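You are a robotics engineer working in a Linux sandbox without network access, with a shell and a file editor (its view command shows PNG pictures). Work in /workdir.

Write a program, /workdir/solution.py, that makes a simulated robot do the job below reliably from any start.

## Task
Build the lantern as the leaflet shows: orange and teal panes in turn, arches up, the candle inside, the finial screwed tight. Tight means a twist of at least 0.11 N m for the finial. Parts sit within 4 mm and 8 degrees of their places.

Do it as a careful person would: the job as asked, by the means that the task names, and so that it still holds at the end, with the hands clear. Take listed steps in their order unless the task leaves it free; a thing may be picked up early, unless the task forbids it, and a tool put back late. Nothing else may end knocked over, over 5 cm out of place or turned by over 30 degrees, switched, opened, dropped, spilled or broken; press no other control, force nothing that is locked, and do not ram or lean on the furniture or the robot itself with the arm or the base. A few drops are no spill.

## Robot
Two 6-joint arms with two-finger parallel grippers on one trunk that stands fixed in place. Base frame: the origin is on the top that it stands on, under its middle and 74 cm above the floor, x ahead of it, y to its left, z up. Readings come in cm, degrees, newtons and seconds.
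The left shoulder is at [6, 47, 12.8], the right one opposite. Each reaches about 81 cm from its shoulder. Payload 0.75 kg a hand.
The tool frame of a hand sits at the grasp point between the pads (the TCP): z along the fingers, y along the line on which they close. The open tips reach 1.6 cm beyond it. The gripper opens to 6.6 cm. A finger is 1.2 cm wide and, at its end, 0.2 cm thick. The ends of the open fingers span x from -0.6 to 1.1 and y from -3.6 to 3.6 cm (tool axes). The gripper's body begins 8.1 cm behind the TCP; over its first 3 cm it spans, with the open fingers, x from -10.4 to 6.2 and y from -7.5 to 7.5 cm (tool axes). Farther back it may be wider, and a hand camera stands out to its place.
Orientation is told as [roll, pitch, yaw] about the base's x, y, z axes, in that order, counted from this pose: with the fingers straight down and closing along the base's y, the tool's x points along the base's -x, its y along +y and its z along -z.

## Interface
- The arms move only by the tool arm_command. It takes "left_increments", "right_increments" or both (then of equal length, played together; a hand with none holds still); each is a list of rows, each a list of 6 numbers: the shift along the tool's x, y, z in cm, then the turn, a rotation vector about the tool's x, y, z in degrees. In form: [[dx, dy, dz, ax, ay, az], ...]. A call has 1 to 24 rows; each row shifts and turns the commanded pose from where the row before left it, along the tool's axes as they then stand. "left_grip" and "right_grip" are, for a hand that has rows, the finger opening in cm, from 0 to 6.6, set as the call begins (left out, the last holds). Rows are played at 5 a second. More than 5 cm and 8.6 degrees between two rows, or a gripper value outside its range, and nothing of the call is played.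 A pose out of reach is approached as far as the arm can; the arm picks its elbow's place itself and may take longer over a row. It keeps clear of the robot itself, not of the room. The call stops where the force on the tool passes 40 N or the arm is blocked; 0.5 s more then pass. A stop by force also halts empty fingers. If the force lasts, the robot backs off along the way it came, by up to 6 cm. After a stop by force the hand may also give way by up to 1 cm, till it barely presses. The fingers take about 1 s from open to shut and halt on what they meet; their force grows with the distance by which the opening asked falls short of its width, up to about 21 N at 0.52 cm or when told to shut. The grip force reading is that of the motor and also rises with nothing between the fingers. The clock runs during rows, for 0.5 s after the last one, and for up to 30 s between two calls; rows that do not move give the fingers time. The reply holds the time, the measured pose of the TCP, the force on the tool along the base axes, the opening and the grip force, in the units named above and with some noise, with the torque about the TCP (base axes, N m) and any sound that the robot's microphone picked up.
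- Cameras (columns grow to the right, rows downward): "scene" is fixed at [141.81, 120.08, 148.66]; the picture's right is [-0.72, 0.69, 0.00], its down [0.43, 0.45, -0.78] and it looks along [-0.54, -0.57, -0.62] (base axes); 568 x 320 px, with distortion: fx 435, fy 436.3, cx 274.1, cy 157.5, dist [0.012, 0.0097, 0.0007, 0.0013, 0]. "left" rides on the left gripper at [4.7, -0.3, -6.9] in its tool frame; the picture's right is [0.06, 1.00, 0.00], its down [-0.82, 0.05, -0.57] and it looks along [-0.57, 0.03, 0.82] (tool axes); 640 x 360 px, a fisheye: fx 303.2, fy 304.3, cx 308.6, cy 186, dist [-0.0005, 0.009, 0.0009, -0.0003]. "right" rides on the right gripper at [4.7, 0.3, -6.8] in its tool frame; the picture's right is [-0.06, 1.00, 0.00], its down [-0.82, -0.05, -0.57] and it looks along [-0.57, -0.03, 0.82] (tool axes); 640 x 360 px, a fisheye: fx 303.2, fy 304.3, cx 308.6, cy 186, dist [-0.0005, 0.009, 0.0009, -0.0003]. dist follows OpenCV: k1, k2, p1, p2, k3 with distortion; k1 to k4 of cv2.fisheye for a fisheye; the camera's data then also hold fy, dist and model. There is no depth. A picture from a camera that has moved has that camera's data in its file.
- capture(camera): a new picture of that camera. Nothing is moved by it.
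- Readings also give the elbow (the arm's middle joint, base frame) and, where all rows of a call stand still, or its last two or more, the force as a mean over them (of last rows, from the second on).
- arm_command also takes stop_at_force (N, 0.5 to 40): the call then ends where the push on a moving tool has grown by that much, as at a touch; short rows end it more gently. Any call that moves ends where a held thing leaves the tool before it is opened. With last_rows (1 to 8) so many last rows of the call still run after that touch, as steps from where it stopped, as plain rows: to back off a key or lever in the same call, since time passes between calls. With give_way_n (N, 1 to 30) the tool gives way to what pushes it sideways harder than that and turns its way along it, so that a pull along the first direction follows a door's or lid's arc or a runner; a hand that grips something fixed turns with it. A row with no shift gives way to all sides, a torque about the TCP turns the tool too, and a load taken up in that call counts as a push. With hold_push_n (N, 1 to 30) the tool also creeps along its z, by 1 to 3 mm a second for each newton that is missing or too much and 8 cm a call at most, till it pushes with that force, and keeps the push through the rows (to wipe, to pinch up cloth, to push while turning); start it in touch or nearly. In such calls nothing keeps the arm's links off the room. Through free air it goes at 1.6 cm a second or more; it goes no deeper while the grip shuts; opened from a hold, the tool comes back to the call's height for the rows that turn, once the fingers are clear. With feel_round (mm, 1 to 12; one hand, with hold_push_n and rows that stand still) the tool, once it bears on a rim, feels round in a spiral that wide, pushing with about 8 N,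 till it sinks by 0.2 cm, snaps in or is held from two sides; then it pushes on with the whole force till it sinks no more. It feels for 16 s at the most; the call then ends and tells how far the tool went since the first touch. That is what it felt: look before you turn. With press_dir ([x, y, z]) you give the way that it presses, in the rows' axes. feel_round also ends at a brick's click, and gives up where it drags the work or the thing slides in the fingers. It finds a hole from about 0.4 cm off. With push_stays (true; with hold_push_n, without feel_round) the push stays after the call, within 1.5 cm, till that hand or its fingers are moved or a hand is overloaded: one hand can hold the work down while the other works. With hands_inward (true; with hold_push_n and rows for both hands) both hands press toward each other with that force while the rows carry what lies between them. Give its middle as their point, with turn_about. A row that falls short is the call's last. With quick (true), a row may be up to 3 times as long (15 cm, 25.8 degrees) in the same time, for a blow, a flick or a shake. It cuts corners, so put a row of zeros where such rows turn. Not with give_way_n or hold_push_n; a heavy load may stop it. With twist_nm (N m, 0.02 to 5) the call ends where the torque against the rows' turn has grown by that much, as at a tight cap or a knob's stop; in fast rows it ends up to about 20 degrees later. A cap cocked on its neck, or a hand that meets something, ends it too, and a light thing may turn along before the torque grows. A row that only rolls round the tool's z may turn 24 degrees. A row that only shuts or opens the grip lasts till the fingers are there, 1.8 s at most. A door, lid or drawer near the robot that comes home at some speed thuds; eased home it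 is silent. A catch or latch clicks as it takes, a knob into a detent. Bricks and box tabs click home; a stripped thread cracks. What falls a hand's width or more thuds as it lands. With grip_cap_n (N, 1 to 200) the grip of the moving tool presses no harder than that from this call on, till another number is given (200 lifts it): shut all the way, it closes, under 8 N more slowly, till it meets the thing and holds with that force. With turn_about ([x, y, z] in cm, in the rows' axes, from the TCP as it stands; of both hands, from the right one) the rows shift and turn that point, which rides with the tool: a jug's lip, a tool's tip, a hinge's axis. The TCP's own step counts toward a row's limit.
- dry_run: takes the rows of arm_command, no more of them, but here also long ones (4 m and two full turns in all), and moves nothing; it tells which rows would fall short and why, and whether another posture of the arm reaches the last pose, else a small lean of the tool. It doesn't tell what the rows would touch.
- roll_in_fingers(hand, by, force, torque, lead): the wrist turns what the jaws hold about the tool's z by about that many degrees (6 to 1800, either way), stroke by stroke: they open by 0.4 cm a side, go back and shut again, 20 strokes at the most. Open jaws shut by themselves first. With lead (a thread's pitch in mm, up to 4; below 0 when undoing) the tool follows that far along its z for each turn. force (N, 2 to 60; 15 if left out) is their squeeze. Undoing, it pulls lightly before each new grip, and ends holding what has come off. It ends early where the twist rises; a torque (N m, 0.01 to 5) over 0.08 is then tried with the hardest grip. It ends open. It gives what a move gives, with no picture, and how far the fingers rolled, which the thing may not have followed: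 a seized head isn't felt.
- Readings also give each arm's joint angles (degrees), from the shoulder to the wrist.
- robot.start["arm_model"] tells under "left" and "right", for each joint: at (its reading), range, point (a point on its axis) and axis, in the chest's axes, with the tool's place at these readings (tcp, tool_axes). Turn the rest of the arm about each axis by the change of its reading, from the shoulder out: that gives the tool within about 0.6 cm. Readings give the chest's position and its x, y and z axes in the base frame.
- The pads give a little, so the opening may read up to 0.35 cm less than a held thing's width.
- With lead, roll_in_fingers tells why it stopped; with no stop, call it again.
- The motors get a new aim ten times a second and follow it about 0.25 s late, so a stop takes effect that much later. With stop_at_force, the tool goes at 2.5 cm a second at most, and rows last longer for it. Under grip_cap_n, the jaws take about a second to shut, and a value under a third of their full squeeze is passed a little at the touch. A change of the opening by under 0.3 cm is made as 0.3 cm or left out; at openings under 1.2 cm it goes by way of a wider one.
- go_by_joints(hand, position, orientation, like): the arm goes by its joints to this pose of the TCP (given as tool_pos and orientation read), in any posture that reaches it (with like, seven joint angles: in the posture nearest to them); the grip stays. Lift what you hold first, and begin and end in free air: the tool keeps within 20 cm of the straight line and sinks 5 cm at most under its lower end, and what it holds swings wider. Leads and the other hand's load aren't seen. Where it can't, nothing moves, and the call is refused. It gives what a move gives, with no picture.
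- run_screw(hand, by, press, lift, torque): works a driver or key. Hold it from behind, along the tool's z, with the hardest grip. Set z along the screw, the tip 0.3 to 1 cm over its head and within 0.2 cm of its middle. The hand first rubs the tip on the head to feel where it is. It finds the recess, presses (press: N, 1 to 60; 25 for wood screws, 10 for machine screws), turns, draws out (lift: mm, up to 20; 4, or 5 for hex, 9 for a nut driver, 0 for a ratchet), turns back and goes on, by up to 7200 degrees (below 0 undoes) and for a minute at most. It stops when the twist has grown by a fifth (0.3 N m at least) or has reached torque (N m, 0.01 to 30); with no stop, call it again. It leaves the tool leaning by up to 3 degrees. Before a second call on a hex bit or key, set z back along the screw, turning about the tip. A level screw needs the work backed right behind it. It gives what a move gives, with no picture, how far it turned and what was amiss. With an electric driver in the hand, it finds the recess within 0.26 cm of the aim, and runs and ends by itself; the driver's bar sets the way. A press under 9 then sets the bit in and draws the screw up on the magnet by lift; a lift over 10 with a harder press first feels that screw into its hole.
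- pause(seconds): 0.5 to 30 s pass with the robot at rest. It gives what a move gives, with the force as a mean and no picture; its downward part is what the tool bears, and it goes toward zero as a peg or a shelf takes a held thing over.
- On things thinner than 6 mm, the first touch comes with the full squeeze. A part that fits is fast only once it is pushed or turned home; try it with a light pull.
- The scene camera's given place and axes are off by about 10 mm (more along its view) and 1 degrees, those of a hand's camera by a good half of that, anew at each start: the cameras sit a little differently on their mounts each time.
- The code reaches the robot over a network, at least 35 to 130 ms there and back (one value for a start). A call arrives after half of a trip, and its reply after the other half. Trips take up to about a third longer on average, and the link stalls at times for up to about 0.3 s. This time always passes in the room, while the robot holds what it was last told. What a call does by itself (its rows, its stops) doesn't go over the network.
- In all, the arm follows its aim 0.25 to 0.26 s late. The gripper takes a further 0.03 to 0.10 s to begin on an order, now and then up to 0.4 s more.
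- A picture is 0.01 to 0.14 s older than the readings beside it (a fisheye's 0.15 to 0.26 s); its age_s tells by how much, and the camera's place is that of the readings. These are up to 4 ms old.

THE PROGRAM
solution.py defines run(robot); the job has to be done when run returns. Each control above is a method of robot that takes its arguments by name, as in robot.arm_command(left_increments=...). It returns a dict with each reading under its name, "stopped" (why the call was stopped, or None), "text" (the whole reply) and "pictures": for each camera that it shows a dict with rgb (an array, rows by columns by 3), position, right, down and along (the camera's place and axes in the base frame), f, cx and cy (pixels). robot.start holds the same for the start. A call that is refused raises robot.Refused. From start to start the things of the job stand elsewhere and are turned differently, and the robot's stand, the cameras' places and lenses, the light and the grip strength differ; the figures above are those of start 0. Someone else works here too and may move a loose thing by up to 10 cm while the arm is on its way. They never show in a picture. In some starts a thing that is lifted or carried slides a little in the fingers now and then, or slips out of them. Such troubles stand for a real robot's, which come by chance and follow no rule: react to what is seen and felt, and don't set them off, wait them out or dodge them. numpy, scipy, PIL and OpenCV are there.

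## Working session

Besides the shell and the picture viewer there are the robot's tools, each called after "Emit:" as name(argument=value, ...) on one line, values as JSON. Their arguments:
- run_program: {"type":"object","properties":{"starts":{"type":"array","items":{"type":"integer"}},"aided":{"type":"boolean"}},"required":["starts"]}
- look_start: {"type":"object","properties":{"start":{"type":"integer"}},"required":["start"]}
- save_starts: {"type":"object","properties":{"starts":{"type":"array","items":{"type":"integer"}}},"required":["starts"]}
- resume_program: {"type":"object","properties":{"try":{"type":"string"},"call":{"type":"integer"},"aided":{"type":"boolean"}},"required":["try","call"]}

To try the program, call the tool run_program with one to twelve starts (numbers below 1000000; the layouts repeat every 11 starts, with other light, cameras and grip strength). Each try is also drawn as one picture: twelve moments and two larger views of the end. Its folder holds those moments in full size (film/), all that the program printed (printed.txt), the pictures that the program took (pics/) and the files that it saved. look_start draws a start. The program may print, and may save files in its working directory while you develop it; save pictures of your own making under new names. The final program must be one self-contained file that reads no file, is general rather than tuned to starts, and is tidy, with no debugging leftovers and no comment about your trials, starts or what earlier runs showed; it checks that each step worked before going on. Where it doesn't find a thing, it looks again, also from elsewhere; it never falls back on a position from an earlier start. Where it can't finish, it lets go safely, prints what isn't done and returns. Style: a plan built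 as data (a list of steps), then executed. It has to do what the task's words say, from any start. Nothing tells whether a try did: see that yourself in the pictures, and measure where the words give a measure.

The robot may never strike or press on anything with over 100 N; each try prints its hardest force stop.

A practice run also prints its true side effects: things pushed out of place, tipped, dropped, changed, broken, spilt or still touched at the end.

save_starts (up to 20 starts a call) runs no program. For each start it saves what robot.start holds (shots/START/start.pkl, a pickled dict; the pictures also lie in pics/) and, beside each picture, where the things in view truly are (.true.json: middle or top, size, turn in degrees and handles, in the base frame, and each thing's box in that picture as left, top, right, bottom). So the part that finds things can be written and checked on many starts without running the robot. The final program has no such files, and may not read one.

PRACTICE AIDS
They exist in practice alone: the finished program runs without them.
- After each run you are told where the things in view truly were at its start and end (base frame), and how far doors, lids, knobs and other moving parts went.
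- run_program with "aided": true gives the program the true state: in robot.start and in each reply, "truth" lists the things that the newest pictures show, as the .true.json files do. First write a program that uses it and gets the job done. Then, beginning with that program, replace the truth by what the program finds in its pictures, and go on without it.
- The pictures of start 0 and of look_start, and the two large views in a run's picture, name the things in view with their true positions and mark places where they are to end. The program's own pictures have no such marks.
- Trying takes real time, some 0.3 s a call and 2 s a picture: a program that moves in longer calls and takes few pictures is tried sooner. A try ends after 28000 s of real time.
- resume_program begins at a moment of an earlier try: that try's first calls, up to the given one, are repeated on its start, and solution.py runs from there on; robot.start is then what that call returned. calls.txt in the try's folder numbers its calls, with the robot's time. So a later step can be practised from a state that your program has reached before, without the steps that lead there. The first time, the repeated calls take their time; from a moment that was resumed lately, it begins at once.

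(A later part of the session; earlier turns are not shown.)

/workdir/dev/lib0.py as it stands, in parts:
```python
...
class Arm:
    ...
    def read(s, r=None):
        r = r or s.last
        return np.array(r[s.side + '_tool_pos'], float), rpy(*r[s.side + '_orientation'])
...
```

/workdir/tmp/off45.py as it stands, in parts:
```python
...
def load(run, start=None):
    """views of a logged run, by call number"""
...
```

Emit:
run_program(starts=[303,304,305,301,302,299], aided=true)

```text
start 303: the program ran to its end; ended at 1413 s after 772 calls; force stops 0; side effects: none; picture: runs/051_start303/film.png
truly, at the start (base frame, cm): lantern base middle [15.9, -3.9, 1.3], turned 75.0 degrees; lantern post middle [23.1, -33.6, 7.1], turned 164.0 degrees; orange pane middle [19.7, 10.2, 5.9], turned 179.0 degrees; lantern post middle [24.5, -28.8, 7.1], turned 164.0 degrees; orange pane middle [19.8, 13.8, 5.9], turned 179.0 degrees; lantern post middle [25.9, -24.0, 7.1], turned 164.0 degrees; orange pane middle [19.8, 17.4, 5.9], turned 179.0 degrees; lantern post middle [18.3, -32.3, 7.1], turned 164.0 degrees; teal pane middle [19.9, 21.0, 5.9], turned 179.0 degrees; lantern post middle [19.7, -27.5, 7.1], turned 164.0 degrees; teal pane middle [19.9, 24.6, 5.9], turned 179.0 degrees; lantern post middle [21.0, -22.7, 7.1], turned 164.0 degrees; teal pane middle [20.0, 28.2, 5.9], turned 179.0 degrees; battery candle middle [11.1, -25.3, 3.9], turned 58.0 degrees; lantern roof middle [5.4, 21.7, 4.1], turned 93.0 degrees; finial middle [1.5, -27.3, 1.9], turned 85.0 degrees
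truly, at the end (base frame, cm): lantern base middle [16.5, -0.5, 1.3], turned 103.0 degrees; lantern post middle [11.7, -4.9, 7.3], turned -138.0 degrees; orange pane middle [18.2, 4.9, 8.0], turned 163.0 degrees; lantern post middle [10.3, 1.5, 7.3], turned 162.0 degrees; lantern post middle [15.0, 5.9, 7.3], turned -137.0 degrees; orange pane middle [20.2, -4.6, 8.0], turned -137.0 degrees; lantern post middle [17.9, -6.8, 7.3], turned 163.0 degrees; teal pane middle [12.6, 3.6, 8.0], turned 42.0 degrees; lantern post middle [22.7, -2.4, 7.3], turned -137.0 degrees; teal pane middle [14.7, -5.8, 8.0], turned -18.0 degrees; lantern post middle [21.2, 4.0, 7.3], turned 163.0 degrees; teal pane middle [21.9, 0.8, 8.0], turned 103.0 degrees; lantern roof middle [16.4, -0.5, 16.7], turned 102.0 degrees; finial middle [16.4, -0.5, 21.8], turned -117.0 degrees; post block middle [22.0, -28.2, 1.2], turned 74.0 degrees; pane rack middle [19.8, 19.4, 1.1], turned 89.0 degrees
drop at [  3. -27.  12.]
perch [ 0.  0.  0.  0.  0. 14.] [([16.5, -1.2, 17.3], 109.0, 5, [12.4, 22.2])]
DONE ['563  TROUBLE the finial has left the hand and is not in its place']

start 304: the program ran to its end; ended at 1009 s after 585 calls; force stops 0; side effects: none; picture: runs/051_start304/film.png
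truly, at the start (base frame, cm): lantern base middle [18.4, 3.3, 1.3], turned 116.0 degrees; lantern post middle [24.1, -27.8, 7.1], turned 151.0 degrees; orange pane middle [27.8, 20.4, 5.9], turned 166.0 degrees; lantern post middle [26.5, -23.4, 7.1], turned 151.0 degrees; orange pane middle [28.6, 23.9, 5.9], turned 166.0 degrees; lantern post middle [28.9, -19.0, 7.1], turned 151.0 degrees; orange pane middle [29.4, 27.4, 5.9], turned 166.0 degrees; lantern post middle [19.7, -25.4, 7.1], turned 151.0 degrees; teal pane middle [30.3, 30.9, 5.9], turned 166.0 degrees; lantern post middle [22.1, -21.0, 7.1], turned 151.0 degrees; teal pane middle [31.1, 34.4, 5.9], turned 166.0 degrees; lantern post middle [24.5, -16.6, 7.1], turned 151.0 degrees; teal pane middle [32.0, 37.9, 5.9], turned 166.0 degrees; battery candle middle [-2.1, -8.1, 3.9], turned 99.0 degrees; lantern roof middle [5.9, 26.2, 4.1], turned 92.0 degrees; pane rack middle [29.9, 29.1, 1.1], turned 76.0 degrees
truly, at the end (base frame, cm): lantern base middle [18.0, 2.0, 1.3], turned 113.0 degrees; lantern post middle [20.6, -3.9, 7.3], turned 173.0 degrees; orange pane middle [23.2, 4.4, 8.0], turned 113.0 degrees; lantern post middle [24.5, 1.3, 7.3], turned -127.0 degrees; orange pane middle [17.3, -3.5, 8.0], turned 173.0 degrees; lantern post middle [14.1, -3.2, 7.3], turned -127.0 degrees; lantern post middle [11.6, 2.8, 7.3], turned 172.0 degrees; teal pane middle [12.9, -0.1, 8.0], turned 114.0 degrees; lantern roof middle [18.0, 2.1, 16.7], turned 112.0 degrees; finial middle [-4.3, -27.0, 1.1], turned -76.0 degrees; lantern leaflet middle [-21.7, -11.3, 13.3], turned 90.0 degrees; pane rack middle [29.9, 29.1, 1.1], turned 76.0 degrees; post block middle [24.2, -22.3, 1.2], turned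 61.0 degrees
drop at [  3. -16.  20.]
['535-- the finial'] m.travel(T, self.clearance(arm), **options)
    ~~~~~~~~~~^^^^^^^^^^^^^^^^^^^^^^^^^^^^^^^^^^^
  File "solution.py", line 322, in travel
    raise Blocked("the %s arm was stopped on its way" % self.side)
<run_path>.Blocked: the right arm was stopped on its way

start 305: the program ran to its end; ended at 1511 s after 799 calls; force stops 0; side effects: none; picture: runs/051_start305/film.png
truly, at the start (base frame, cm): lantern base middle [18.8, -1.0, 1.3], turned 94.0 degrees; lantern post middle [21.2, -29.3, 7.1], turned 154.0 degrees; orange pane middle [29.2, 12.9, 5.9], turned -165.0 degrees; lantern post middle [23.4, -24.8, 7.1], turned 154.0 degrees; orange pane middle [28.3, 16.4, 5.9], turned -165.0 degrees; lantern post middle [25.6, -20.3, 7.1], turned 154.0 degrees; orange pane middle [27.3, 19.8, 5.9], turned -165.0 degrees; lantern post middle [16.7, -27.2, 7.1], turned 154.0 degrees; teal pane middle [26.4, 23.3, 5.9], turned -165.0 degrees; lantern post middle [18.9, -22.7, 7.1], turned 154.0 degrees; teal pane middle [25.5, 26.8, 5.9], turned -165.0 degrees; lantern post middle [21.1, -18.2, 7.1], turned 154.0 degrees; teal pane middle [24.6, 30.3, 5.9], turned -165.0 degrees; battery candle middle [0.9, -17.0, 3.9], turned 58.0 degrees; lantern roof middle [8.7, 24.2, 4.1], turned 74.0 degrees; finial middle [5.9, -34.1, 1.9], turned 110.0 degrees
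truly, at the end (base frame, cm): lantern base middle [17.0, 1.7, 1.3], turned 102.0 degrees; lantern post middle [12.2, -2.7, 7.3], turned -138.0 degrees; orange pane middle [18.7, 6.9, 8.0], turned 162.0 degrees; lantern post middle [15.6, 8.0, 7.3], turned -18.0 degrees; orange pane middle [20.7, -2.6, 8.0], turned 41.0 degrees; lantern post middle [18.3, -4.7, 7.3], turned 162.0 degrees; lantern post middle [23.2, -0.3, 7.3], turned -138.0 degrees; teal pane middle [15.2, -3.6, 8.0], turned -17.0 degrees; lantern post middle [21.8, 6.0, 7.3], turned 162.0 degrees; teal pane middle [22.5, 2.7, 8.0], turned 101.0 degrees; lantern roof middle [16.9, 1.5, 16.7], turned 102.0 degrees; finial middle [16.9, 1.5, 21.8], turned -52.0 degrees; pane rack middle [26.8, 21.8, 1.1], turned 104.0 degrees; post block middle [21.1, -23.8, 1.2], turned 64.0 degrees
drop at [  2. -16.  17.]
perch [ 0.7 -0.1  0.   0.   0.   0. ] [([17.5, 2.1, 17.2], 97.0, 5, [12.4, 21.9])]
DONE ['557  TROUBLE the finial has left the hand and is not in its place']

start 301: the program ran to its end; ended at 1568 s after 823 calls; force stops 0; side effects: none; picture: runs/051_start301/film.png
truly, at the start (base frame, cm): lantern base middle [19.5, 3.9, 1.3], turned -113.0 degrees; lantern post middle [6.3, 30.7, 7.1], turned -7.0 degrees; orange pane middle [2.7, -10.3, 5.9], turned -7.0 degrees; lantern post middle [5.6, 25.7, 7.1], turned -7.0 degrees; orange pane middle [2.2, -13.9, 5.9], turned -7.0 degrees; lantern post middle [5.0, 20.8, 7.1], turned -7.0 degrees; orange pane middle [1.8, -17.4, 5.9], turned -7.0 degrees; lantern post middle [11.3, 30.1, 7.1], turned -7.0 degrees; teal pane middle [1.3, -21.0, 5.9], turned -7.0 degrees; lantern post middle [10.6, 25.1, 7.1],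 turned -7.0 degrees; teal pane middle [0.8, -24.6, 5.9], turned -7.0 degrees; lantern post middle [10.0, 20.1, 7.1], turned -7.0 degrees; teal pane middle [0.4, -28.2, 5.9], turned -7.0 degrees; battery candle middle [19.7, 26.3, 3.9], turned -114.0 degrees; lantern roof middle [21.1, -26.4, 4.1], turned -100.0 degrees; finial middle [30.4, 29.3, 1.9], turned -112.0 degrees
truly, at the end (base frame, cm): lantern base middle [16.5, -1.5, 1.3], turned -112.0 degrees; lantern post middle [12.5, 3.6, 7.3], turned 8.0 degrees; orange pane middle [21.0, 2.0, 8.0], turned -52.0 degrees; lantern post middle [10.1, -2.4, 7.3], turned 68.0 degrees; orange pane middle [11.3, 0.7, 8.0], turned -113.0 degrees; lantern post middle [14.1, -7.5, 7.3], turned 8.0 degrees; orange pane middle [17.3, -7.0, 8.0], turned -173.0 degrees; lantern post middle [18.9, 4.6, 7.3], turned -52.0 degrees; teal pane middle [15.6, 4.1, 8.0], turned 9.0 degrees; lantern post middle [23.0, -0.5, 7.3], turned -112.0 degrees; teal pane middle [12.1, -4.8, 8.0], turned 128.0 degrees; lantern post middle [20.6, -6.6, 7.3], turned -172.0 degrees; teal pane middle [21.8, -3.5, 8.0], turned 69.0 degrees; lantern roof middle [16.6, -1.4, 16.7], turned -52.0 degrees; finial middle [16.6, -1.4, 21.8], turned 36.0 degrees; post block middle [8.2, 25.4, 1.2], turned -97.0 degrees
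drop at [31. 24. 23.]
perch [-0.  -0.7  0.   0.   0.   0. ] [([17.3, -1.9, 17.3], -56.0, 5, [12.4, 22.2])]
DONE ['547  STOPPED stopped in row 5 (right hand): the held thing left the tool; the commanded pose is now the measured one', '572  TROUBLE the roof has left the hand and is not in its place', '624  TROUBLE the finial has left the hand and is not in its place']

start 302: the program ran to its end; ended at 1496 s after 827 calls; force stops 0; side effects: none; picture: runs/051_start302/film.png
truly, at the start (base frame, cm): lantern base middle [17.7, 3.1, 1.3], turned -123.0 degrees; lantern post middle [2.1, 32.4, 7.1], turned -6.0 degrees; orange pane middle [4.8, -15.0, 5.9], turned -12.0 degrees; lantern post middle [1.6, 27.4, 7.1], turned -6.0 degrees; orange pane middle [4.1, -18.6, 5.9], turned -12.0 degrees; lantern post middle [1.1, 22.4, 7.1], turned -6.0 degrees; orange pane middle [3.3, -22.1, 5.9], turned -12.0 degrees; lantern post middle [7.1, 31.9, 7.1], turned -6.0 degrees; teal pane middle [2.6, -25.6, 5.9], turned -12.0 degrees; lantern post middle [6.6, 26.9, 7.1], turned -6.0 degrees; teal pane middle [1.8, -29.1, 5.9], turned -12.0 degrees; lantern post middle [6.1, 21.9, 7.1], turned -6.0 degrees; teal pane middle [1.1, -32.6, 5.9], turned -12.0 degrees; battery candle middle [30.8, 23.3, 3.9], turned -96.0 degrees; lantern roof middle [23.0, -20.0, 4.1], turned -82.0 degrees; finial middle [13.6, 33.4, 1.9], turned -66.0 degrees
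truly, at the end (base frame, cm): lantern base middle [17.4, -1.7, 1.3], turned -111.0 degrees; lantern post middle [13.3, 3.4, 7.3], turned 9.0 degrees; orange pane middle [16.5, 3.9, 8.0], turned 9.0 degrees; lantern post middle [11.0, -2.7, 7.3], turned 70.0 degrees; orange pane middle [13.0, -5.1, 8.0], turned -50.0 degrees; lantern post middle [15.1, -7.7, 7.3], turned 10.0 degrees; orange pane middle [22.6, -3.6, 8.0], turned 70.0 degrees; lantern post middle [19.7, 4.4, 7.3], turned 69.0 degrees; teal pane middle [12.2, 0.4, 8.0], turned 68.0 degrees; lantern post middle [23.8, -0.6, 7.3], turned -112.0 degrees; teal pane middle [18.2, -7.2, 8.0], turned -171.0 degrees; lantern post middle [21.5, -6.7, 7.3], turned -171.0 degrees; teal pane middle [21.8, 1.9, 8.0], turned 129.0 degrees; lantern roof middle [17.3, -1.7, 16.7], turned -51.0 degrees; finial middle [17.3, -1.7, 21.8], turned 13.0 degrees; post block middle [4.2, 27.3, 1.2], turned -96.0 degrees
drop at [18. 18. 23.]
perch [-0.7  0.4  0.   0.   0.   0. ] [([16.6, -2.0, 17.3], -56.0, 5, [12.3, 22.2])]
DONE ["605  STOPPED stopped in row 4 (left hand): the force on the tool changed by as much as was asked; the commanded pose now lies on the row's line, as far along as the tool got", '618  TROUBLE the finial has left the hand and is not in its place']

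start 299: the program ran to its end; ended at 1436 s after 801 calls; force stops 0; side effects: none; picture: runs/051_start299/film.png
truly, at the start (base frame, cm): lantern base middle [14.7, -7.2, 1.3], turned 86.0 degrees; lantern post middle [26.0, -33.0, 7.1], turned 151.0 degrees; orange pane middle [24.3, 11.5, 5.9], turned 158.0 degrees; lantern post middle [28.4, -28.7, 7.1], turned 151.0 degrees; orange pane middle [25.7, 14.8, 5.9], turned 158.0 degrees; lantern post middle [30.9, -24.3, 7.1], turned 151.0 degrees; orange pane middle [27.0, 18.1, 5.9], turned 158.0 degrees; lantern post middle [21.6, -30.6, 7.1], turned 151.0 degrees; teal pane middle [28.4, 21.5, 5.9], turned 158.0 degrees; lantern post middle [24.1, -26.2, 7.1], turned 151.0 degrees; teal pane middle [29.7, 24.8, 5.9], turned 158.0 degrees; lantern post middle [26.5, -21.9, 7.1], turned 151.0 degrees; teal pane middle [31.0, 28.2, 5.9], turned 158.0 degrees; battery candle middle [-1.7, -14.9, 3.9], turned 78.0 degrees; lantern roof middle [2.3, 24.1, 4.1], turned 77.0 degrees; finial middle [4.9, -30.7, 1.9], turned 99.0 degrees
truly, at the end (base frame, cm): lantern base middle [16.8, 0.6, 1.3], turned 105.0 degrees; lantern post middle [12.2, -4.0, 7.3], turned -135.0 degrees; orange pane middle [18.3, 6.1, 8.0], turned 165.0 degrees; lantern post middle [15.1, 6.9, 7.3], turned 105.0 degrees; orange pane middle [20.8, -3.2, 8.0], turned 44.0 degrees; lantern post middle [18.5, -5.6, 7.3], turned 165.0 degrees; lantern post middle [23.1, -1.0, 7.3], turned -135.0 degrees; teal pane middle [15.4, -4.7, 8.0], turned -15.0 degrees; lantern post middle [21.4, 5.3, 7.3], turned 165.0 degrees; teal pane middle [22.2, 2.1, 8.0], turned 107.0 degrees; lantern roof middle [16.8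, 0.5, 16.7], turned 46.0 degrees; finial middle [16.8, 0.5, 21.8], turned -109.0 degrees; post block middle [26.2, -27.4, 1.2], turned 61.0 degrees; pane rack middle [27.7, 19.8, 1.1], turned 68.0 degrees
drop at [  2. -17.   3.]
perch [0.7 0.1 0.  0.  0.  0. ] [([17.7, 0.6, 17.2], 44.0, 5, [12.3, 22.2])]
DONE ["567  STOPPED stopped in row 4 (right hand): the force on the tool changed by as much as was asked; the commanded pose now lies on the row's line, as far along as the tool got", '580  TROUBLE the finial has left the hand and is not in its place']
```

```bash
cd /workdir && cp -r src src_v47; grep -n "the finial" runs/051_start304/notes.txt | head; sed -n '/535-- the finial/,$p' runs/051_start304/notes.txt | cut -c1-230 | head -70
```

```text
432:535-- the finial
438:547  TROUBLE the finial has left the hand and is not in its place
468:<run_path>.Dropped: the finial has left the hand and is not in its place
513:<run_path>.Dropped: the finial has left the hand and is not in its place
535-- the finial
535  grasp 2.0 0 135
536  grasp 2.0 0 135
540  sight finial 0.81 83 [-0.06 -0.16  0.    0.26  0.04  0.  ]
543  width 2.44 [-0.   -0.08 -0.01  0.18  0.12  0.24]
544  INJECT drop 6 29 [  2.85 -15.6   20.29]
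547  TROUBLE the finial has left the hand and is not in its place
559  find finial [(0.82, [-1.6, -27.4, -157.8], [94, 98]), (0.7, [-1.6, -27.3, -155.7], [89, 75]), (0.69, [17.4, -21.9, -40.1], [62, 44]), (0.65, [20.9, -14.4, -33.0], [58, 56])]
559  locate finial 0.82 [ -1.65 -27.13]
559  find finial [(0.57, [-2.4, -27.5, -169.8], [64, 49]), (0.56, [-2.2, -27.6, -159.4], [59, 54, 23]), (0.55, [-2.1, -27.8, -150.1], [70, 46]), (0.55, [-2.1, -27.8, -149.9], [69, 46])]
559  locate finial 0.57 [ -2.35 -27.54]
559  find finial [(0.56, [-1.5, -27.3, -0.0], [69, 56])]
559  locate finial 0.56 [ -1.53 -27.27]
559  grasp 79.7 -65 0
562  sight fallen part 0.63 62 [ 0.03  0.32  0.21  0.02 -0.44  2.49]
562  part 0.62 66 [ 0.03 -0.    0.01 -0.02 -0.8  -0.  ]
567  width 2.52 [ 0.03  0.03  0.02  0.11 -0.02 -0.04]
567  aside 2.0 -15.0 [ 0.44 -6.48 19.29 36.74] 20.0 45.0
568  STOPPED stopped in row 7 (right hand): the held thing left the tool; the commanded pose is now the measured one
578  find finial [(0.67, [20.9, -16.1, -30.9], [49, 52]), (0.63, [-4.3, -26.8, -175.7], [64, 81]), (0.57, [-4.6, -26.2, 163.9], [52, 79]), (0.55, [-5.5, -27.0, 39.8], [60, 67])]
578  locate finial 0.67 [ 20.68 -16.39]
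578  find finial [(0.76, [-4.6, -25.7, -99.9], [80, 101]), (0.76, [-4.6, -25.7, -101.4], [80, 101]), (0.68, [-4.5, -25.8, -93.3], [69, 95]), (0.67, [-4.5, -25.8, -93.5], [69, 92])]
578  locate finial 0.76 [ -4.68 -25.5 ]
578  find finial []
578  locate finial 0.0 None
578  grasp 94.3 65 180
582  sight fallen part 1.0 21 [-0.01  0.18 -0.28 -0.02  0.04 -3.13]
583  STOPPED stopped in row 11 (right hand): the arm was blocked; the commanded pose is now the measured one
583Traceback (most recent call last):
  File "solution.py", line 1853, in perform
    return step(self, *arguments)
  File "solution.py", line 1727, in add_finial
    self.set_on_stud(arm, seat)
    ~~~~~~~~~~~~~~~~^^^^^^^^^^^
  File "solution.py", line 1983, in set_on_stud
    raise Dropped(load)
<run_path>.Dropped: the finial has left the hand and is not in its place

During handling of the above exception, another exception occurred:

Traceback (most recent call last):
  File "solution.py", line 1969, in go_on
    try: b.perform(step, args)
         ~~~~~~~~~^^^^^^^^^^^^
  File "solution.py", line 1860, in perform
    self.recover(trouble.load)
    ~~~~~~~~~~~~^^^^^^^^^^^^^^
  File "solution.py", line 1581, in recover
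    self.set_aside(self.fallen, 0, FALLEN[load.kind.name][0], leans=(10, 20, 30, 40, 90))
    ~~~~~~~~~~~~~~^^^^^^^^^^^^^^^^^^^^^^^^^^^^^^^^^^^^^^^^^^^^^^^^^^^^^^^^^^^^^^^^^^^^^^^
  File "solution.py", line 1542, in set_aside
    arm, place = self.fetch(thing, key, kind, places)
                 ~~~~~~~~~~^^^^^^^^^^^^^^^^^^^^^^^^^^
  File "solution.py", line 1310, in fetch
    if not self.right_there(view, thing):
           ~~~~~~~~~~~~~~~~^^^^^^^^^^^^^
  File "solution.py", line 1187, in right_there
    self.seek(thing)
    ~~~~~~~~~^^^^^^^
  File "solution.py", line 1162, in seek
    if not (arm.load and arm.load.kind is ROOF_KIND) and self.locate(thing, self.look_round(arm, lookouts)):
                                                                            ~~~~~~~~~~~~~~~^^^^^^^^^^^^^^^
  File "solution.py", line 1139, in look_round
    self.go(arm, hand_pose(x, -arm.sign * y, 27, arm.sign * yaw, 15), still=1)
    ~~~~~~~^^^^^^^^^^^^^^^^^^^^^^^^^^^^^^^^^^^^^^^^^^^^^^^^^^^^^^^^^^^^^^^^^^^
  File "solution.py", line 1124, in go
    arm.travel(T, self.clearance(arm), **options)
    ~~~~~~~~~~^^^^^^^^^^^^^^^^^^^^^^^^^^^^^^^^^^^
  File "solution.py", line 322, in travel
    raise Blocked("the %s arm was stopped on its way" % self.side)
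```

```bash
cd /workdir && sed -n '/-- the roof/,/-- the finial/p' runs/051_start301/notes.txt | cut -c1-200 | head -70
```

```text
520-- the roof
521  grasp 0.0 0 15
524  sight base 0.68 648 [ 0.08  0.18 -0.04  0.39  0.12 -0.15]
524  grasp 0.0 0 15
527  sight roof 0.11 29 [ 1.63 -1.73 -0.73 -0.63  0.33 -3.76]
537  find roof [(0.79, [26.6, -30.0, 19.8], [273, 219, 204]), (0.31, [26.2, -30.1, 33.6], [101, 72, 81]), (0.3, [26.7, -30.0, 40.0], [77, 95, 92])]
537  locate roof 0.79 [ 26.55 -30.05]
537  grasp 0.0 0 15
541  sight roof 0.81 209 [-0.31 -0.16 -0.12 -0.31  0.14  0.17]
544  width 2.91 [ 0.05  0.03  0.1  -0.06  0.2   0.03]
546  watch 2.56 [ 6. 10. 18.] 51
547  STOPPED stopped in row 5 (right hand): the held thing left the tool; the commanded pose is now the measured one
552  anchor 0.78 396 [-0.01 -0.22  0.07 -0.    0.    0.45]
552  check 0.26 73 [-0.08  0.01  1.51  0.53 -0.02 -0.5 ]
552  check 0.23 60 [-0.04  0.02  1.54  0.41  0.07  0.06]
556  watch 3721.11 [29. 10. 16.] 121
557  anchor 0.77 413 [-0.08  0.03 -0.04  0.15 -0.15 -0.2 ]
557  check 0.3 76 [ 0.01 -0.04  0.67 -0.29  0.52  0.24]
562  watch 3763.55 [ 28. -12.  16.] 120
563  anchor 0.74 389 [-0.18 -0.1  -0.1   0.3  -0.03  0.01]
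563  check 0.18 48 [-0.06  0.04  0.05  0.09  0.63  2.05]
567  watch 3706.96 [13. 14. 16.] 121
568  anchor 0.74 366 [-0.04 -0.16 -0.06  0.26 -0.27  0.47]
568  check 0.27 66 [ 0.02 -0.01  0.86 -0.34  0.37 -0.67]
571  watch 3664.51 [ 11. -15.  16.] 120
572  anchor 0.64 328 [-0.13  0.01  0.4   0.32 -0.23 -0.23]
572  check 0.15 39 [ 0.01  0.04 -0.11  0.63  0.95 -0.22]
572  TROUBLE the roof has left the hand and is not in its place
582  find roof [(0.82, [26.5, -30.3, 20.3], [240, 266, 183]), (0.32, [26.8, -30.1, 31.1], [88, 107, 80]), (0.3, [26.4, -30.1, 31.5], [103, 91, 68]), (0.24, [26.8, -30.4, 33.1], [92, 56, 66])]
582  locate roof 0.82 [ 26.54 -30.07]
582  grasp 0.0 0 15
585  sight base 0.67 627 [ 0.02 -0.03  0.03  0.01 -0.03  0.03]
585  grasp 0.0 0 15
588  sight roof 0.82 212 [-0.31 -0.17 -0.11 -0.34  0.12  0.2 ]
591  width 2.91 [-0.01 -0.03  0.12 -0.05 -0.09 -0.07]
593  watch 2.56 [ 6. 10. 18.] 51
596  anchor 0.77 474 [-0.   -0.16  0.14  0.11  0.27  0.4 ]
596  held 0.75 325 [ 0.01 -0.04 -0.01  0.12 -0.14 -0.05] near 0.75
596  hover [-0.    0.04  2.12 -0.26  0.12 -0.13]
601  settled [ 0.08 -0.02  0.93 -0.18  0.26 -0.13]
602  sink 0.4 [-0.02  0.04 -0.02 -0.09  0.65  0.13] 
604  anchor 0.76 377 [ 0.03 -0.24  0.23 -0.09  0.    0.56]
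604  held 0.69 297 [-0.01 -0.01  0.01  0.07 -0.11 -0.03] near 0.69
604  left [-0.02  0.04 -0.01  0.01  0.56  0.1 ]
605  sink 0.0 [ 0.04 -0.05 -0.1  -0.08  0.12  0.07] 
607  anchor 0.8 390 [ 0.01 -0.24  0.29 -0.19  0.01  0.55]
607  held 0.67 287 [ 0.    0.   -0.01 -0.03 -0.01  0.06] near 0.67
607  left [ 0.04 -0.04 -0.11 -0.1   0.11  0.13]
612  anchor 0.76 375 [ 0.02 -0.25  0.32 -0.09 -0.04  0.62]
612  check 0.74 384 [ 0.01 -0.12 -0.14  0.11 -0.01 -0.05]
== state 613 the roof t=1032
613-- the finial
```

View /workdir/runs/051_start304/film.png

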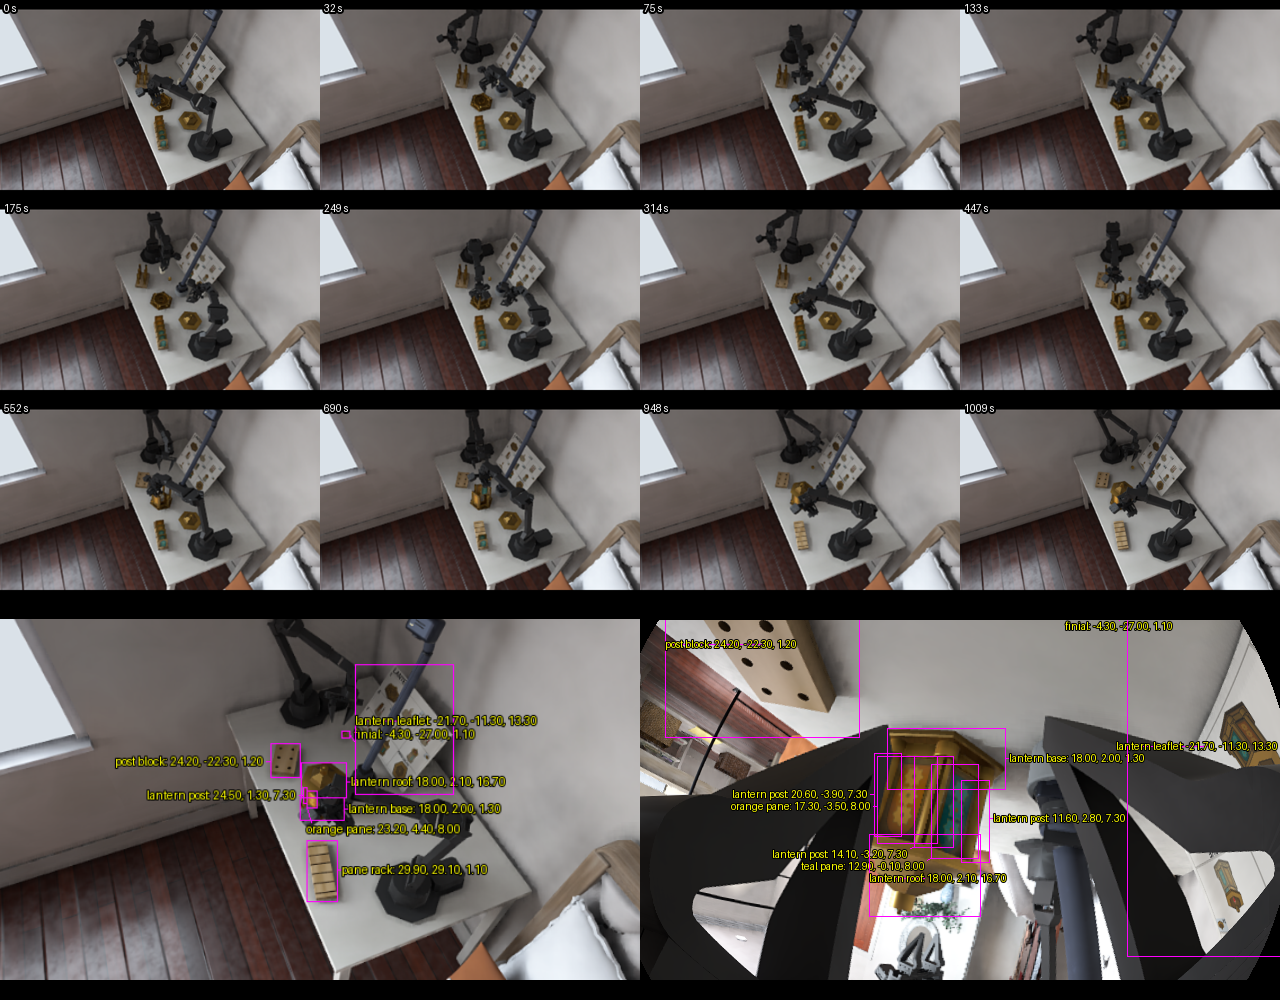

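```bash
cd /workdir && grep -l "left the tool" runs/*/notes.txt | xargs grep -c "left the tool"; cat dev/slides.py; cat > tmp/t53.py <<'EOF'
import pickle, glob, numpy as np
np.set_printoptions(suppress=True, precision=1)
for f in sorted(glob.glob('runs/0[3-9]*/notes.txt')):
    if 'left the tool' not in open(f).read(): continue
    L = pickle.load(open(f.replace('notes.txt', 'log.pkl'), 'rb'))
    C = L['calls']
    for i, (n, name, kw, r) in enumerate(C):
        if r.get('stopped') and 'left the tool' in r['stopped']:
            side = 'left' if 'left hand' in r['stopped'] else 'right'
            p = C[i - 1][3]
            j = i - 1
            while side + '_tool_pos' not in C[j][3]: j -= 1
            print(f[5:17], n, r['stopped'][11:17], 'rows', len(kw[side + '_increments']), np.array(C[j][3][side + '_tool_pos']), '->', np.array(r[side + '_tool_pos']), 'w', C[j][3][side + '_gripper_width'], 'F', C[j][3][side + '_grip_force'], 'dt %.1f' % (r['time'] - C[j][3]['time']))
EOF
python tmp/t53.py; python dev/slides.py '05*'; python dev/slides.py '04*'
```

```text
runs/031_start202/notes.txt:1
runs/031_start209/notes.txt:1
runs/031_start214/notes.txt:3
runs/038_start235/notes.txt:1
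runs/040_start255/notes.txt:2
runs/048_start288/notes.txt:1
runs/050_start293/notes.txt:2
runs/051_start301/notes.txt:1
runs/051_start304/notes.txt:1
import sys; sys.path.insert(0,'/workdir/dev')
from stats import *
for run,n,step,what,pre,v in rows(sys.argv[1:]):
    if what=='held' and (abs(v[2])>0.35 or abs(v[0])>0.3 or abs(v[4])>4): print(run,n,step,pre,v)
031_start202 363 row 12 rows 20 [16.8 -1.7 22.8] -> [15.3 -1.9 22. ] w 2.58 F 26.2 dt 3.9
031_start209 413 row 14 rows 18 [16.   3.2 22.6] -> [17.4  2.9 21.9] w 2.61 F 33.1 dt 4.2
031_start214 464 row 1  rows 1 [14.  33.4  4.5] -> [14.4 33.2  5.3] w 1.06 F 32.9 dt 1.5
031_start214 474 row 1  rows 1 [13.9 33.4  4.5] -> [14.4 33.1  5.3] w 1.19 F 32.7 dt 1.5
031_start214 519 row 15 rows 20 [17.5 -1.7 22.6] -> [16.1 -2.1 21.9] w 2.6 F 33.0 dt 4.4
038_start235 335 row 24 rows 24 [20.8 -5.8 13.8] -> [28.  28.4 27.5] w 1.56 F 31.7 dt 6.2
040_start255 702 row 16 rows 22 [16.9  0.4 21.7] -> [17.6 -0.  21.9] w 2.47 F 32.8 dt 6.0
048_start288 562 row 24 rows 24 [  4.9 -31.5   1.9] -> [  1.9 -17.8   5.1] w 2.58 F 32.6 dt 6.0
050_start293 154 row 5  rows 24 [  9.1 -24.9   2.5] -> [  9.1 -25.   14.1] w 2.59 F 32.7 dt 2.0
050_start293 228 row 7  rows 24 [ 16.6 -11.4   2.2] -> [ 16.4 -11.2  18.6] w 3.63 F 33.6 dt 2.4
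051_start301 547 row 5  rows 21 [ 26.3 -30.6   7.2] -> [ 26.3 -30.7  19.1] w 2.91 F 32.8 dt 2.1
051_start304 568 row 7  rows 24 [ -2.3 -27.8   2. ] -> [ -2.3 -27.8  12.6] w 2.52 F 32.8 dt 2.3
051_start299 498 pane [0.76, 217.0] [-0.01 -0.01  0.37  0.1  -0.32 -0.26]
051_start303 426 pane [0.82, 265.0] [ 0.19  0.02 -0.43  0.35  0.22  0.25]
051_start303 511 pane [0.74, 35.0] [ 0.06 -0.01  0.08  0.1   7.41 -0.27]
040_start253 502 pane [0.85, 225.0] [-0.04  0.02 -0.91  0.15  4.15  0.41]
040_start254 97 candle [0.48, 72.0] [ 0.   -0.    1.28  0.04  0.01 -0.  ]
040_start254 100 candle [0.53, 89.0] [-0.01  0.   -1.28 -0.12  0.6   0.01]
040_start254 414 pane [0.79, 277.0] [ 0.17  0.03 -0.59 -0.28  0.46 -0.15]
040_start254 421 pane [0.86, 279.0] [-0.16 -0.05  0.71  0.23 -0.29  0.05]
040_start255 89 candle [0.57, 91.0] [0.01 0.   0.44 0.11 0.8  0.01]
040_start255 93 candle [0.52, 87.0] [-0.01  0.   -0.66 -0.17  0.8   0.01]
040_start259 156 candle [0.35, 64.0] [-0.17 -0.   -1.82 -0.15  2.58  0.03]
040_start259 188 candle [0.41, 74.0] [-0.16 -0.04 -1.58 -0.4   3.88  0.5 ]
040_start259 201 candle [0.37, 63.0] [-0.11  0.    1.3  -0.22  1.26 -0.08]
041_start259 537 pane [0.68, 190.0] [-0.3  -0.01  0.44 -0.15  0.18 -0.15]
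041_start261 503 pane [0.74, 191.0] [-0.   -0.05  0.38 -0.03 -0.68 -0.15]
042_start264 540 pane [0.7, 35.0] [ 0.08  0.    0.2  -0.06  8.09 -0.14]
042_start268 356 pane [0.82, 228.0] [ 0.07 -0.   -0.51 -0.15  0.01 -0.1 ]
042_start268 497 pane [0.81, 227.0] [ 0.04  0.02  0.36 -0.2  -0.04 -0.41]
045_start278 226 post [0.71, 203.0] [-0.03  0.01 -2.52 -0.13 -1.18  3.16]
045_start278 259 post [0.8, 221.0] [-0.01  0.03 -2.79  0.56  0.35 -0.64]
045_start278 599 pane [0.54, 68.0] [-0.34  0.01  0.62  0.14 -8.81 -0.73]
046_start271 500 pane [0.92, 81.0] [-0.04 -0.01  0.38  0.18  0.6   0.36]
046_start275 314 pane [0.78, 206.0] [-0.04  0.01 -0.46  0.01 -0.97 -0.35]
046_start275 458 pane [0.84, 195.0] [ 0.02  0.01 -0.64 -0.08  2.14  0.14]
046_start276 497 pane [0.84, 258.0] [-0.01 -0.03  0.39 -0.45 -0.16 -0.35]
046_start280 555 roof [0.62, 264.0] [-0.03 -0.02 -0.64 -0.08 -0.12  0.14]
047_start281 668 pane [0.78, 188.0] [ 0.1   0.   -0.49 -0.11  1.84  0.31]
047_start282 185 post [0.78, 229.0] [-0.01  0.04 -2.88 -0.33  0.16  1.92]
047_start282 258 post [0.75, 208.0] [ 0.06  0.02 -2.38 -0.53 -0.14  0.13]
047_start282 535 roof [0.8, 338.0] [-0.   -0.01 -0.51 -0.05  0.38 -4.16]
047_start283 74 candle [0.81, 140.0] [-0.    0.01 -0.36 -0.06 -0.09  0.02]
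047_start284 482 pane [0.68, 197.0] [ 0.17 -0.01  0.44  0.54  1.41 -0.03]
047_start284 495 pane [0.78, 36.0] [ 0.04  0.01 -0.13 -0.01  7.15  0.65]
047_start285 481 pane [0.77, 223.0] [-0.04 -0.01 -0.61 -0.13 -0.45 -0.3 ]
047_start289 121 post [0.71, 187.0] [ 0.13 -0.09 -3.28 -0.22 -1.47  5.66]
047_start289 362 pane [0.71, 169.0] [ 0.1  -0.02 -0.43  0.2  -0.48 -0.  ]
048_start288 86 candle [0.69, 129.0] [-0.    0.04 -1.   -0.08 -0.08  0.25]
048_start288 415 pane [0.83, 252.0] [ 0.09 -0.   -1.33 -0.22 -0.61  0.17]
048_start292 362 pane [0.62, 94.0] [-0.43 -0.03  0.36 -0.55  1.5   0.22]
048_start295 336 pane [0.81, 254.0] [ 0.05 -0.01 -0.45  0.29  0.25 -0.16]
048_start295 449 pane [0.91, 286.0] [-0.14 -0.05  0.47  0.34 -0.19 -0.01]
048_start296 519 pane [0.9, 272.0] [-0.26 -0.    0.42  0.04 -0.79  0.35]
```

```bash
cd /workdir && for s in 303 305 301 302 299; do echo "## $s"; sed -n '/INJECT drop/,/on stud/p' runs/051_start$s/notes.txt | grep -E "locate|grasp|sight f|width|aside|MISSED|down" | cut -c1-110 | head -24; done
```

```text
## 303
575  locate finial 0.47 None
575  locate finial 0.48 None
575  locate finial 0.78 [ 12.75 -24.48]
575  grasp 0.3 0 75
576  grasp 0.3 0 75
580  sight finial 0.86 85 [ 0.02  0.15  0.13  0.01 -0.35 -0.  ]
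585  width 2.57 [ 0.03 -0.05 -0.03  0.15  0.17  0.26]
## 305
569  locate finial 0.31 None
569  locate finial 0.45 None
569  locate finial 0.27 None
581  locate finial 0.46 None
581  locate finial 0.51 None
581  locate finial 0.37 None
594  locate finial 0.55 [  1.61 -15.58]
594  locate finial 0.57 [  1.89 -16.24]
594  locate finial 0.77 [  1.57 -16.14]
594  grasp 1.2 0 105
595  grasp 1.2 0 105
598  sight finial 0.92 90 [ 0.32 -0.11 -0.14  0.37 -0.27 -0.  ]
602  width 2.53 [-0.03 -0.03  0.01 -0.02 -0.14 -0.03]
## 301
636  locate finial 0.61 [9.19 3.2 ]
636  locate finial 0.57 [30.74 23.59]
636  locate finial 0.86 [30.93 23.74]
636  grasp 0.9 0 315
637  grasp 0.9 0 315
641  sight finial 0.8 78 [-0.13 -0.21 -0.05 -0.35 -0.06  0.  ]
646  width 2.6 [ 0.17 -0.01  0.15  0.04  0.5   0.09]
## 302
630  locate finial 0.47 None
630  locate finial 0.6 [39.47 -1.66]
630  locate finial 0.84 [17.93 17.78]
630  grasp 1.8 0 330
631  grasp 1.8 0 330
635  sight finial 0.82 81 [ 0.13 -0.03  0.01 -0.28 -0.12 -0.  ]
638  width 2.54 [-0.08  0.04 -0.01 -0.14 -0.24 -0.08]
## 299
592  locate finial 0.69 [  1.72 -16.32]
592  locate finial 0.69 [  2.33 -17.2 ]
592  locate finial 0.71 [  1.85 -16.86]
592  grasp 0.4 0 90
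593  grasp 0.4 0 90
597  sight finial 0.86 85 [ 0.26 -0.27  0.02  0.09 -0.39 -0.  ]
602  width 2.43 [ 0.03 -0.01  0.08 -0.1   0.11 -0.36]
```

```bash
cd /workdir && for s in 303 305 301 302 299; do echo "## $s"; sed -n '/-- straighten/,$p' runs/051_start$s/notes.txt | grep -E "error|top|shifted|check|left|TROUBLE|state" | cut -c1-110 | head -24; done
```

```text
## 303
728  error [-0.26 -0.23  0.54  3.49 -2.68  6.27] True
732  top 0.73 240 [-0.2   0.03  0.04  0.82 -0.22 -0.59]
751  left [ 0.06  0.    0.35 -0.17  0.17  0.15]
754  left [ 0.08  0.03  0.   -0.11  0.25 -0.21]
766  error [ 0.04  0.   -0.14 -0.33  0.18 -0.78] False
== state 766 straighten the roof t=1391
766-- check the finial
768  check 0.59 133 [ 0.12  0.04  0.01 -0.03 -0.86 -0.02]
== state 768 check the finial t=1391
== state 772 clear the hands t=1412
## 305
756  error [ 0.42  0.12  0.41  1.05  4.03 -4.89] True
760  top 0.78 254 [-0.11 -0.02 -0.02  0.9   0.13 -0.32]
778  left [-0.03  0.03  0.39  0.31  0.03  0.09]
781  left [-0.02  0.01  0.03  0.27  0.03 -0.11]
793  error [ 0.01  0.01 -0.01 -0.38  0.09 -0.58] False
== state 793 straighten the roof t=1488
793-- check the finial
795  check 0.6 132 [ 0.04  0.06  0.02  0.8  -0.65  0.  ]
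== state 795 check the finial t=1488
== state 799 clear the hands t=1510
## 301
783  error [ 0.46 -0.36  0.4   3.83  2.43 -3.74] True
787  top 0.74 255 [-0.07  0.19  0.16  0.08  0.47 -1.08]
802  left [ 0.    0.03  0.4   0.01 -0.04 -0.1 ]
805  left [ 0.04  0.02 -0.08 -0.1  -0.07 -0.04]
817  error [ 0.1  -0.02 -0.15  0.04 -0.26 -0.06] False
== state 817 straighten the roof t=1546
817-- check the finial
819  check 0.67 154 [ 0.03 -0.05 -0.04 -0.19 -0.06  0.  ]
== state 819 check the finial t=1546
== state 823 clear the hands t=1568
## 302
783  error [-0.32  0.25  0.49 -4.21 -3.42 -5.34] True
787  top 0.84 291 [-0.1   0.09  0.11 -0.41  0.33 -0.36]
806  left [-0.01  0.01  0.39 -0.14  0.06  0.17]
809  left [ 0.03  0.01 -0.07 -0.07  0.07  0.05]
821  error [-0.06 -0.03 -0.14 -0.1   0.04 -0.15] False
== state 821 straighten the roof t=1474
821-- check the finial
823  check 0.57 130 [-0.06  0.03 -0.14  0.44 -0.46 -0.  ]
== state 823 check the finial t=1474
== state 827 clear the hands t=1496
## 299
759  error [ 0.41 -0.25  0.39  3.5   1.95 -2.45] True
763  top 0.78 267 [ 0.02 -0.19  0.3   1.28  0.52 -0.19]
780  left [ 0.01  0.02  0.36  0.21 -0.22 -0.14]
783  left [-0.06 -0.07 -0.05  0.03 -0.11 -0.17]
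795  error [-0.01 -0.07 -0.11 -0.14 -0.08 -0.42] False
== state 795 straighten the roof t=1414
795-- check the finial
797  check 0.55 116 [ 0.01  0.06 -0.05  0.16 -0.99  0.04]
== state 797 check the finial t=1414
== state 801 clear the hands t=1436
```

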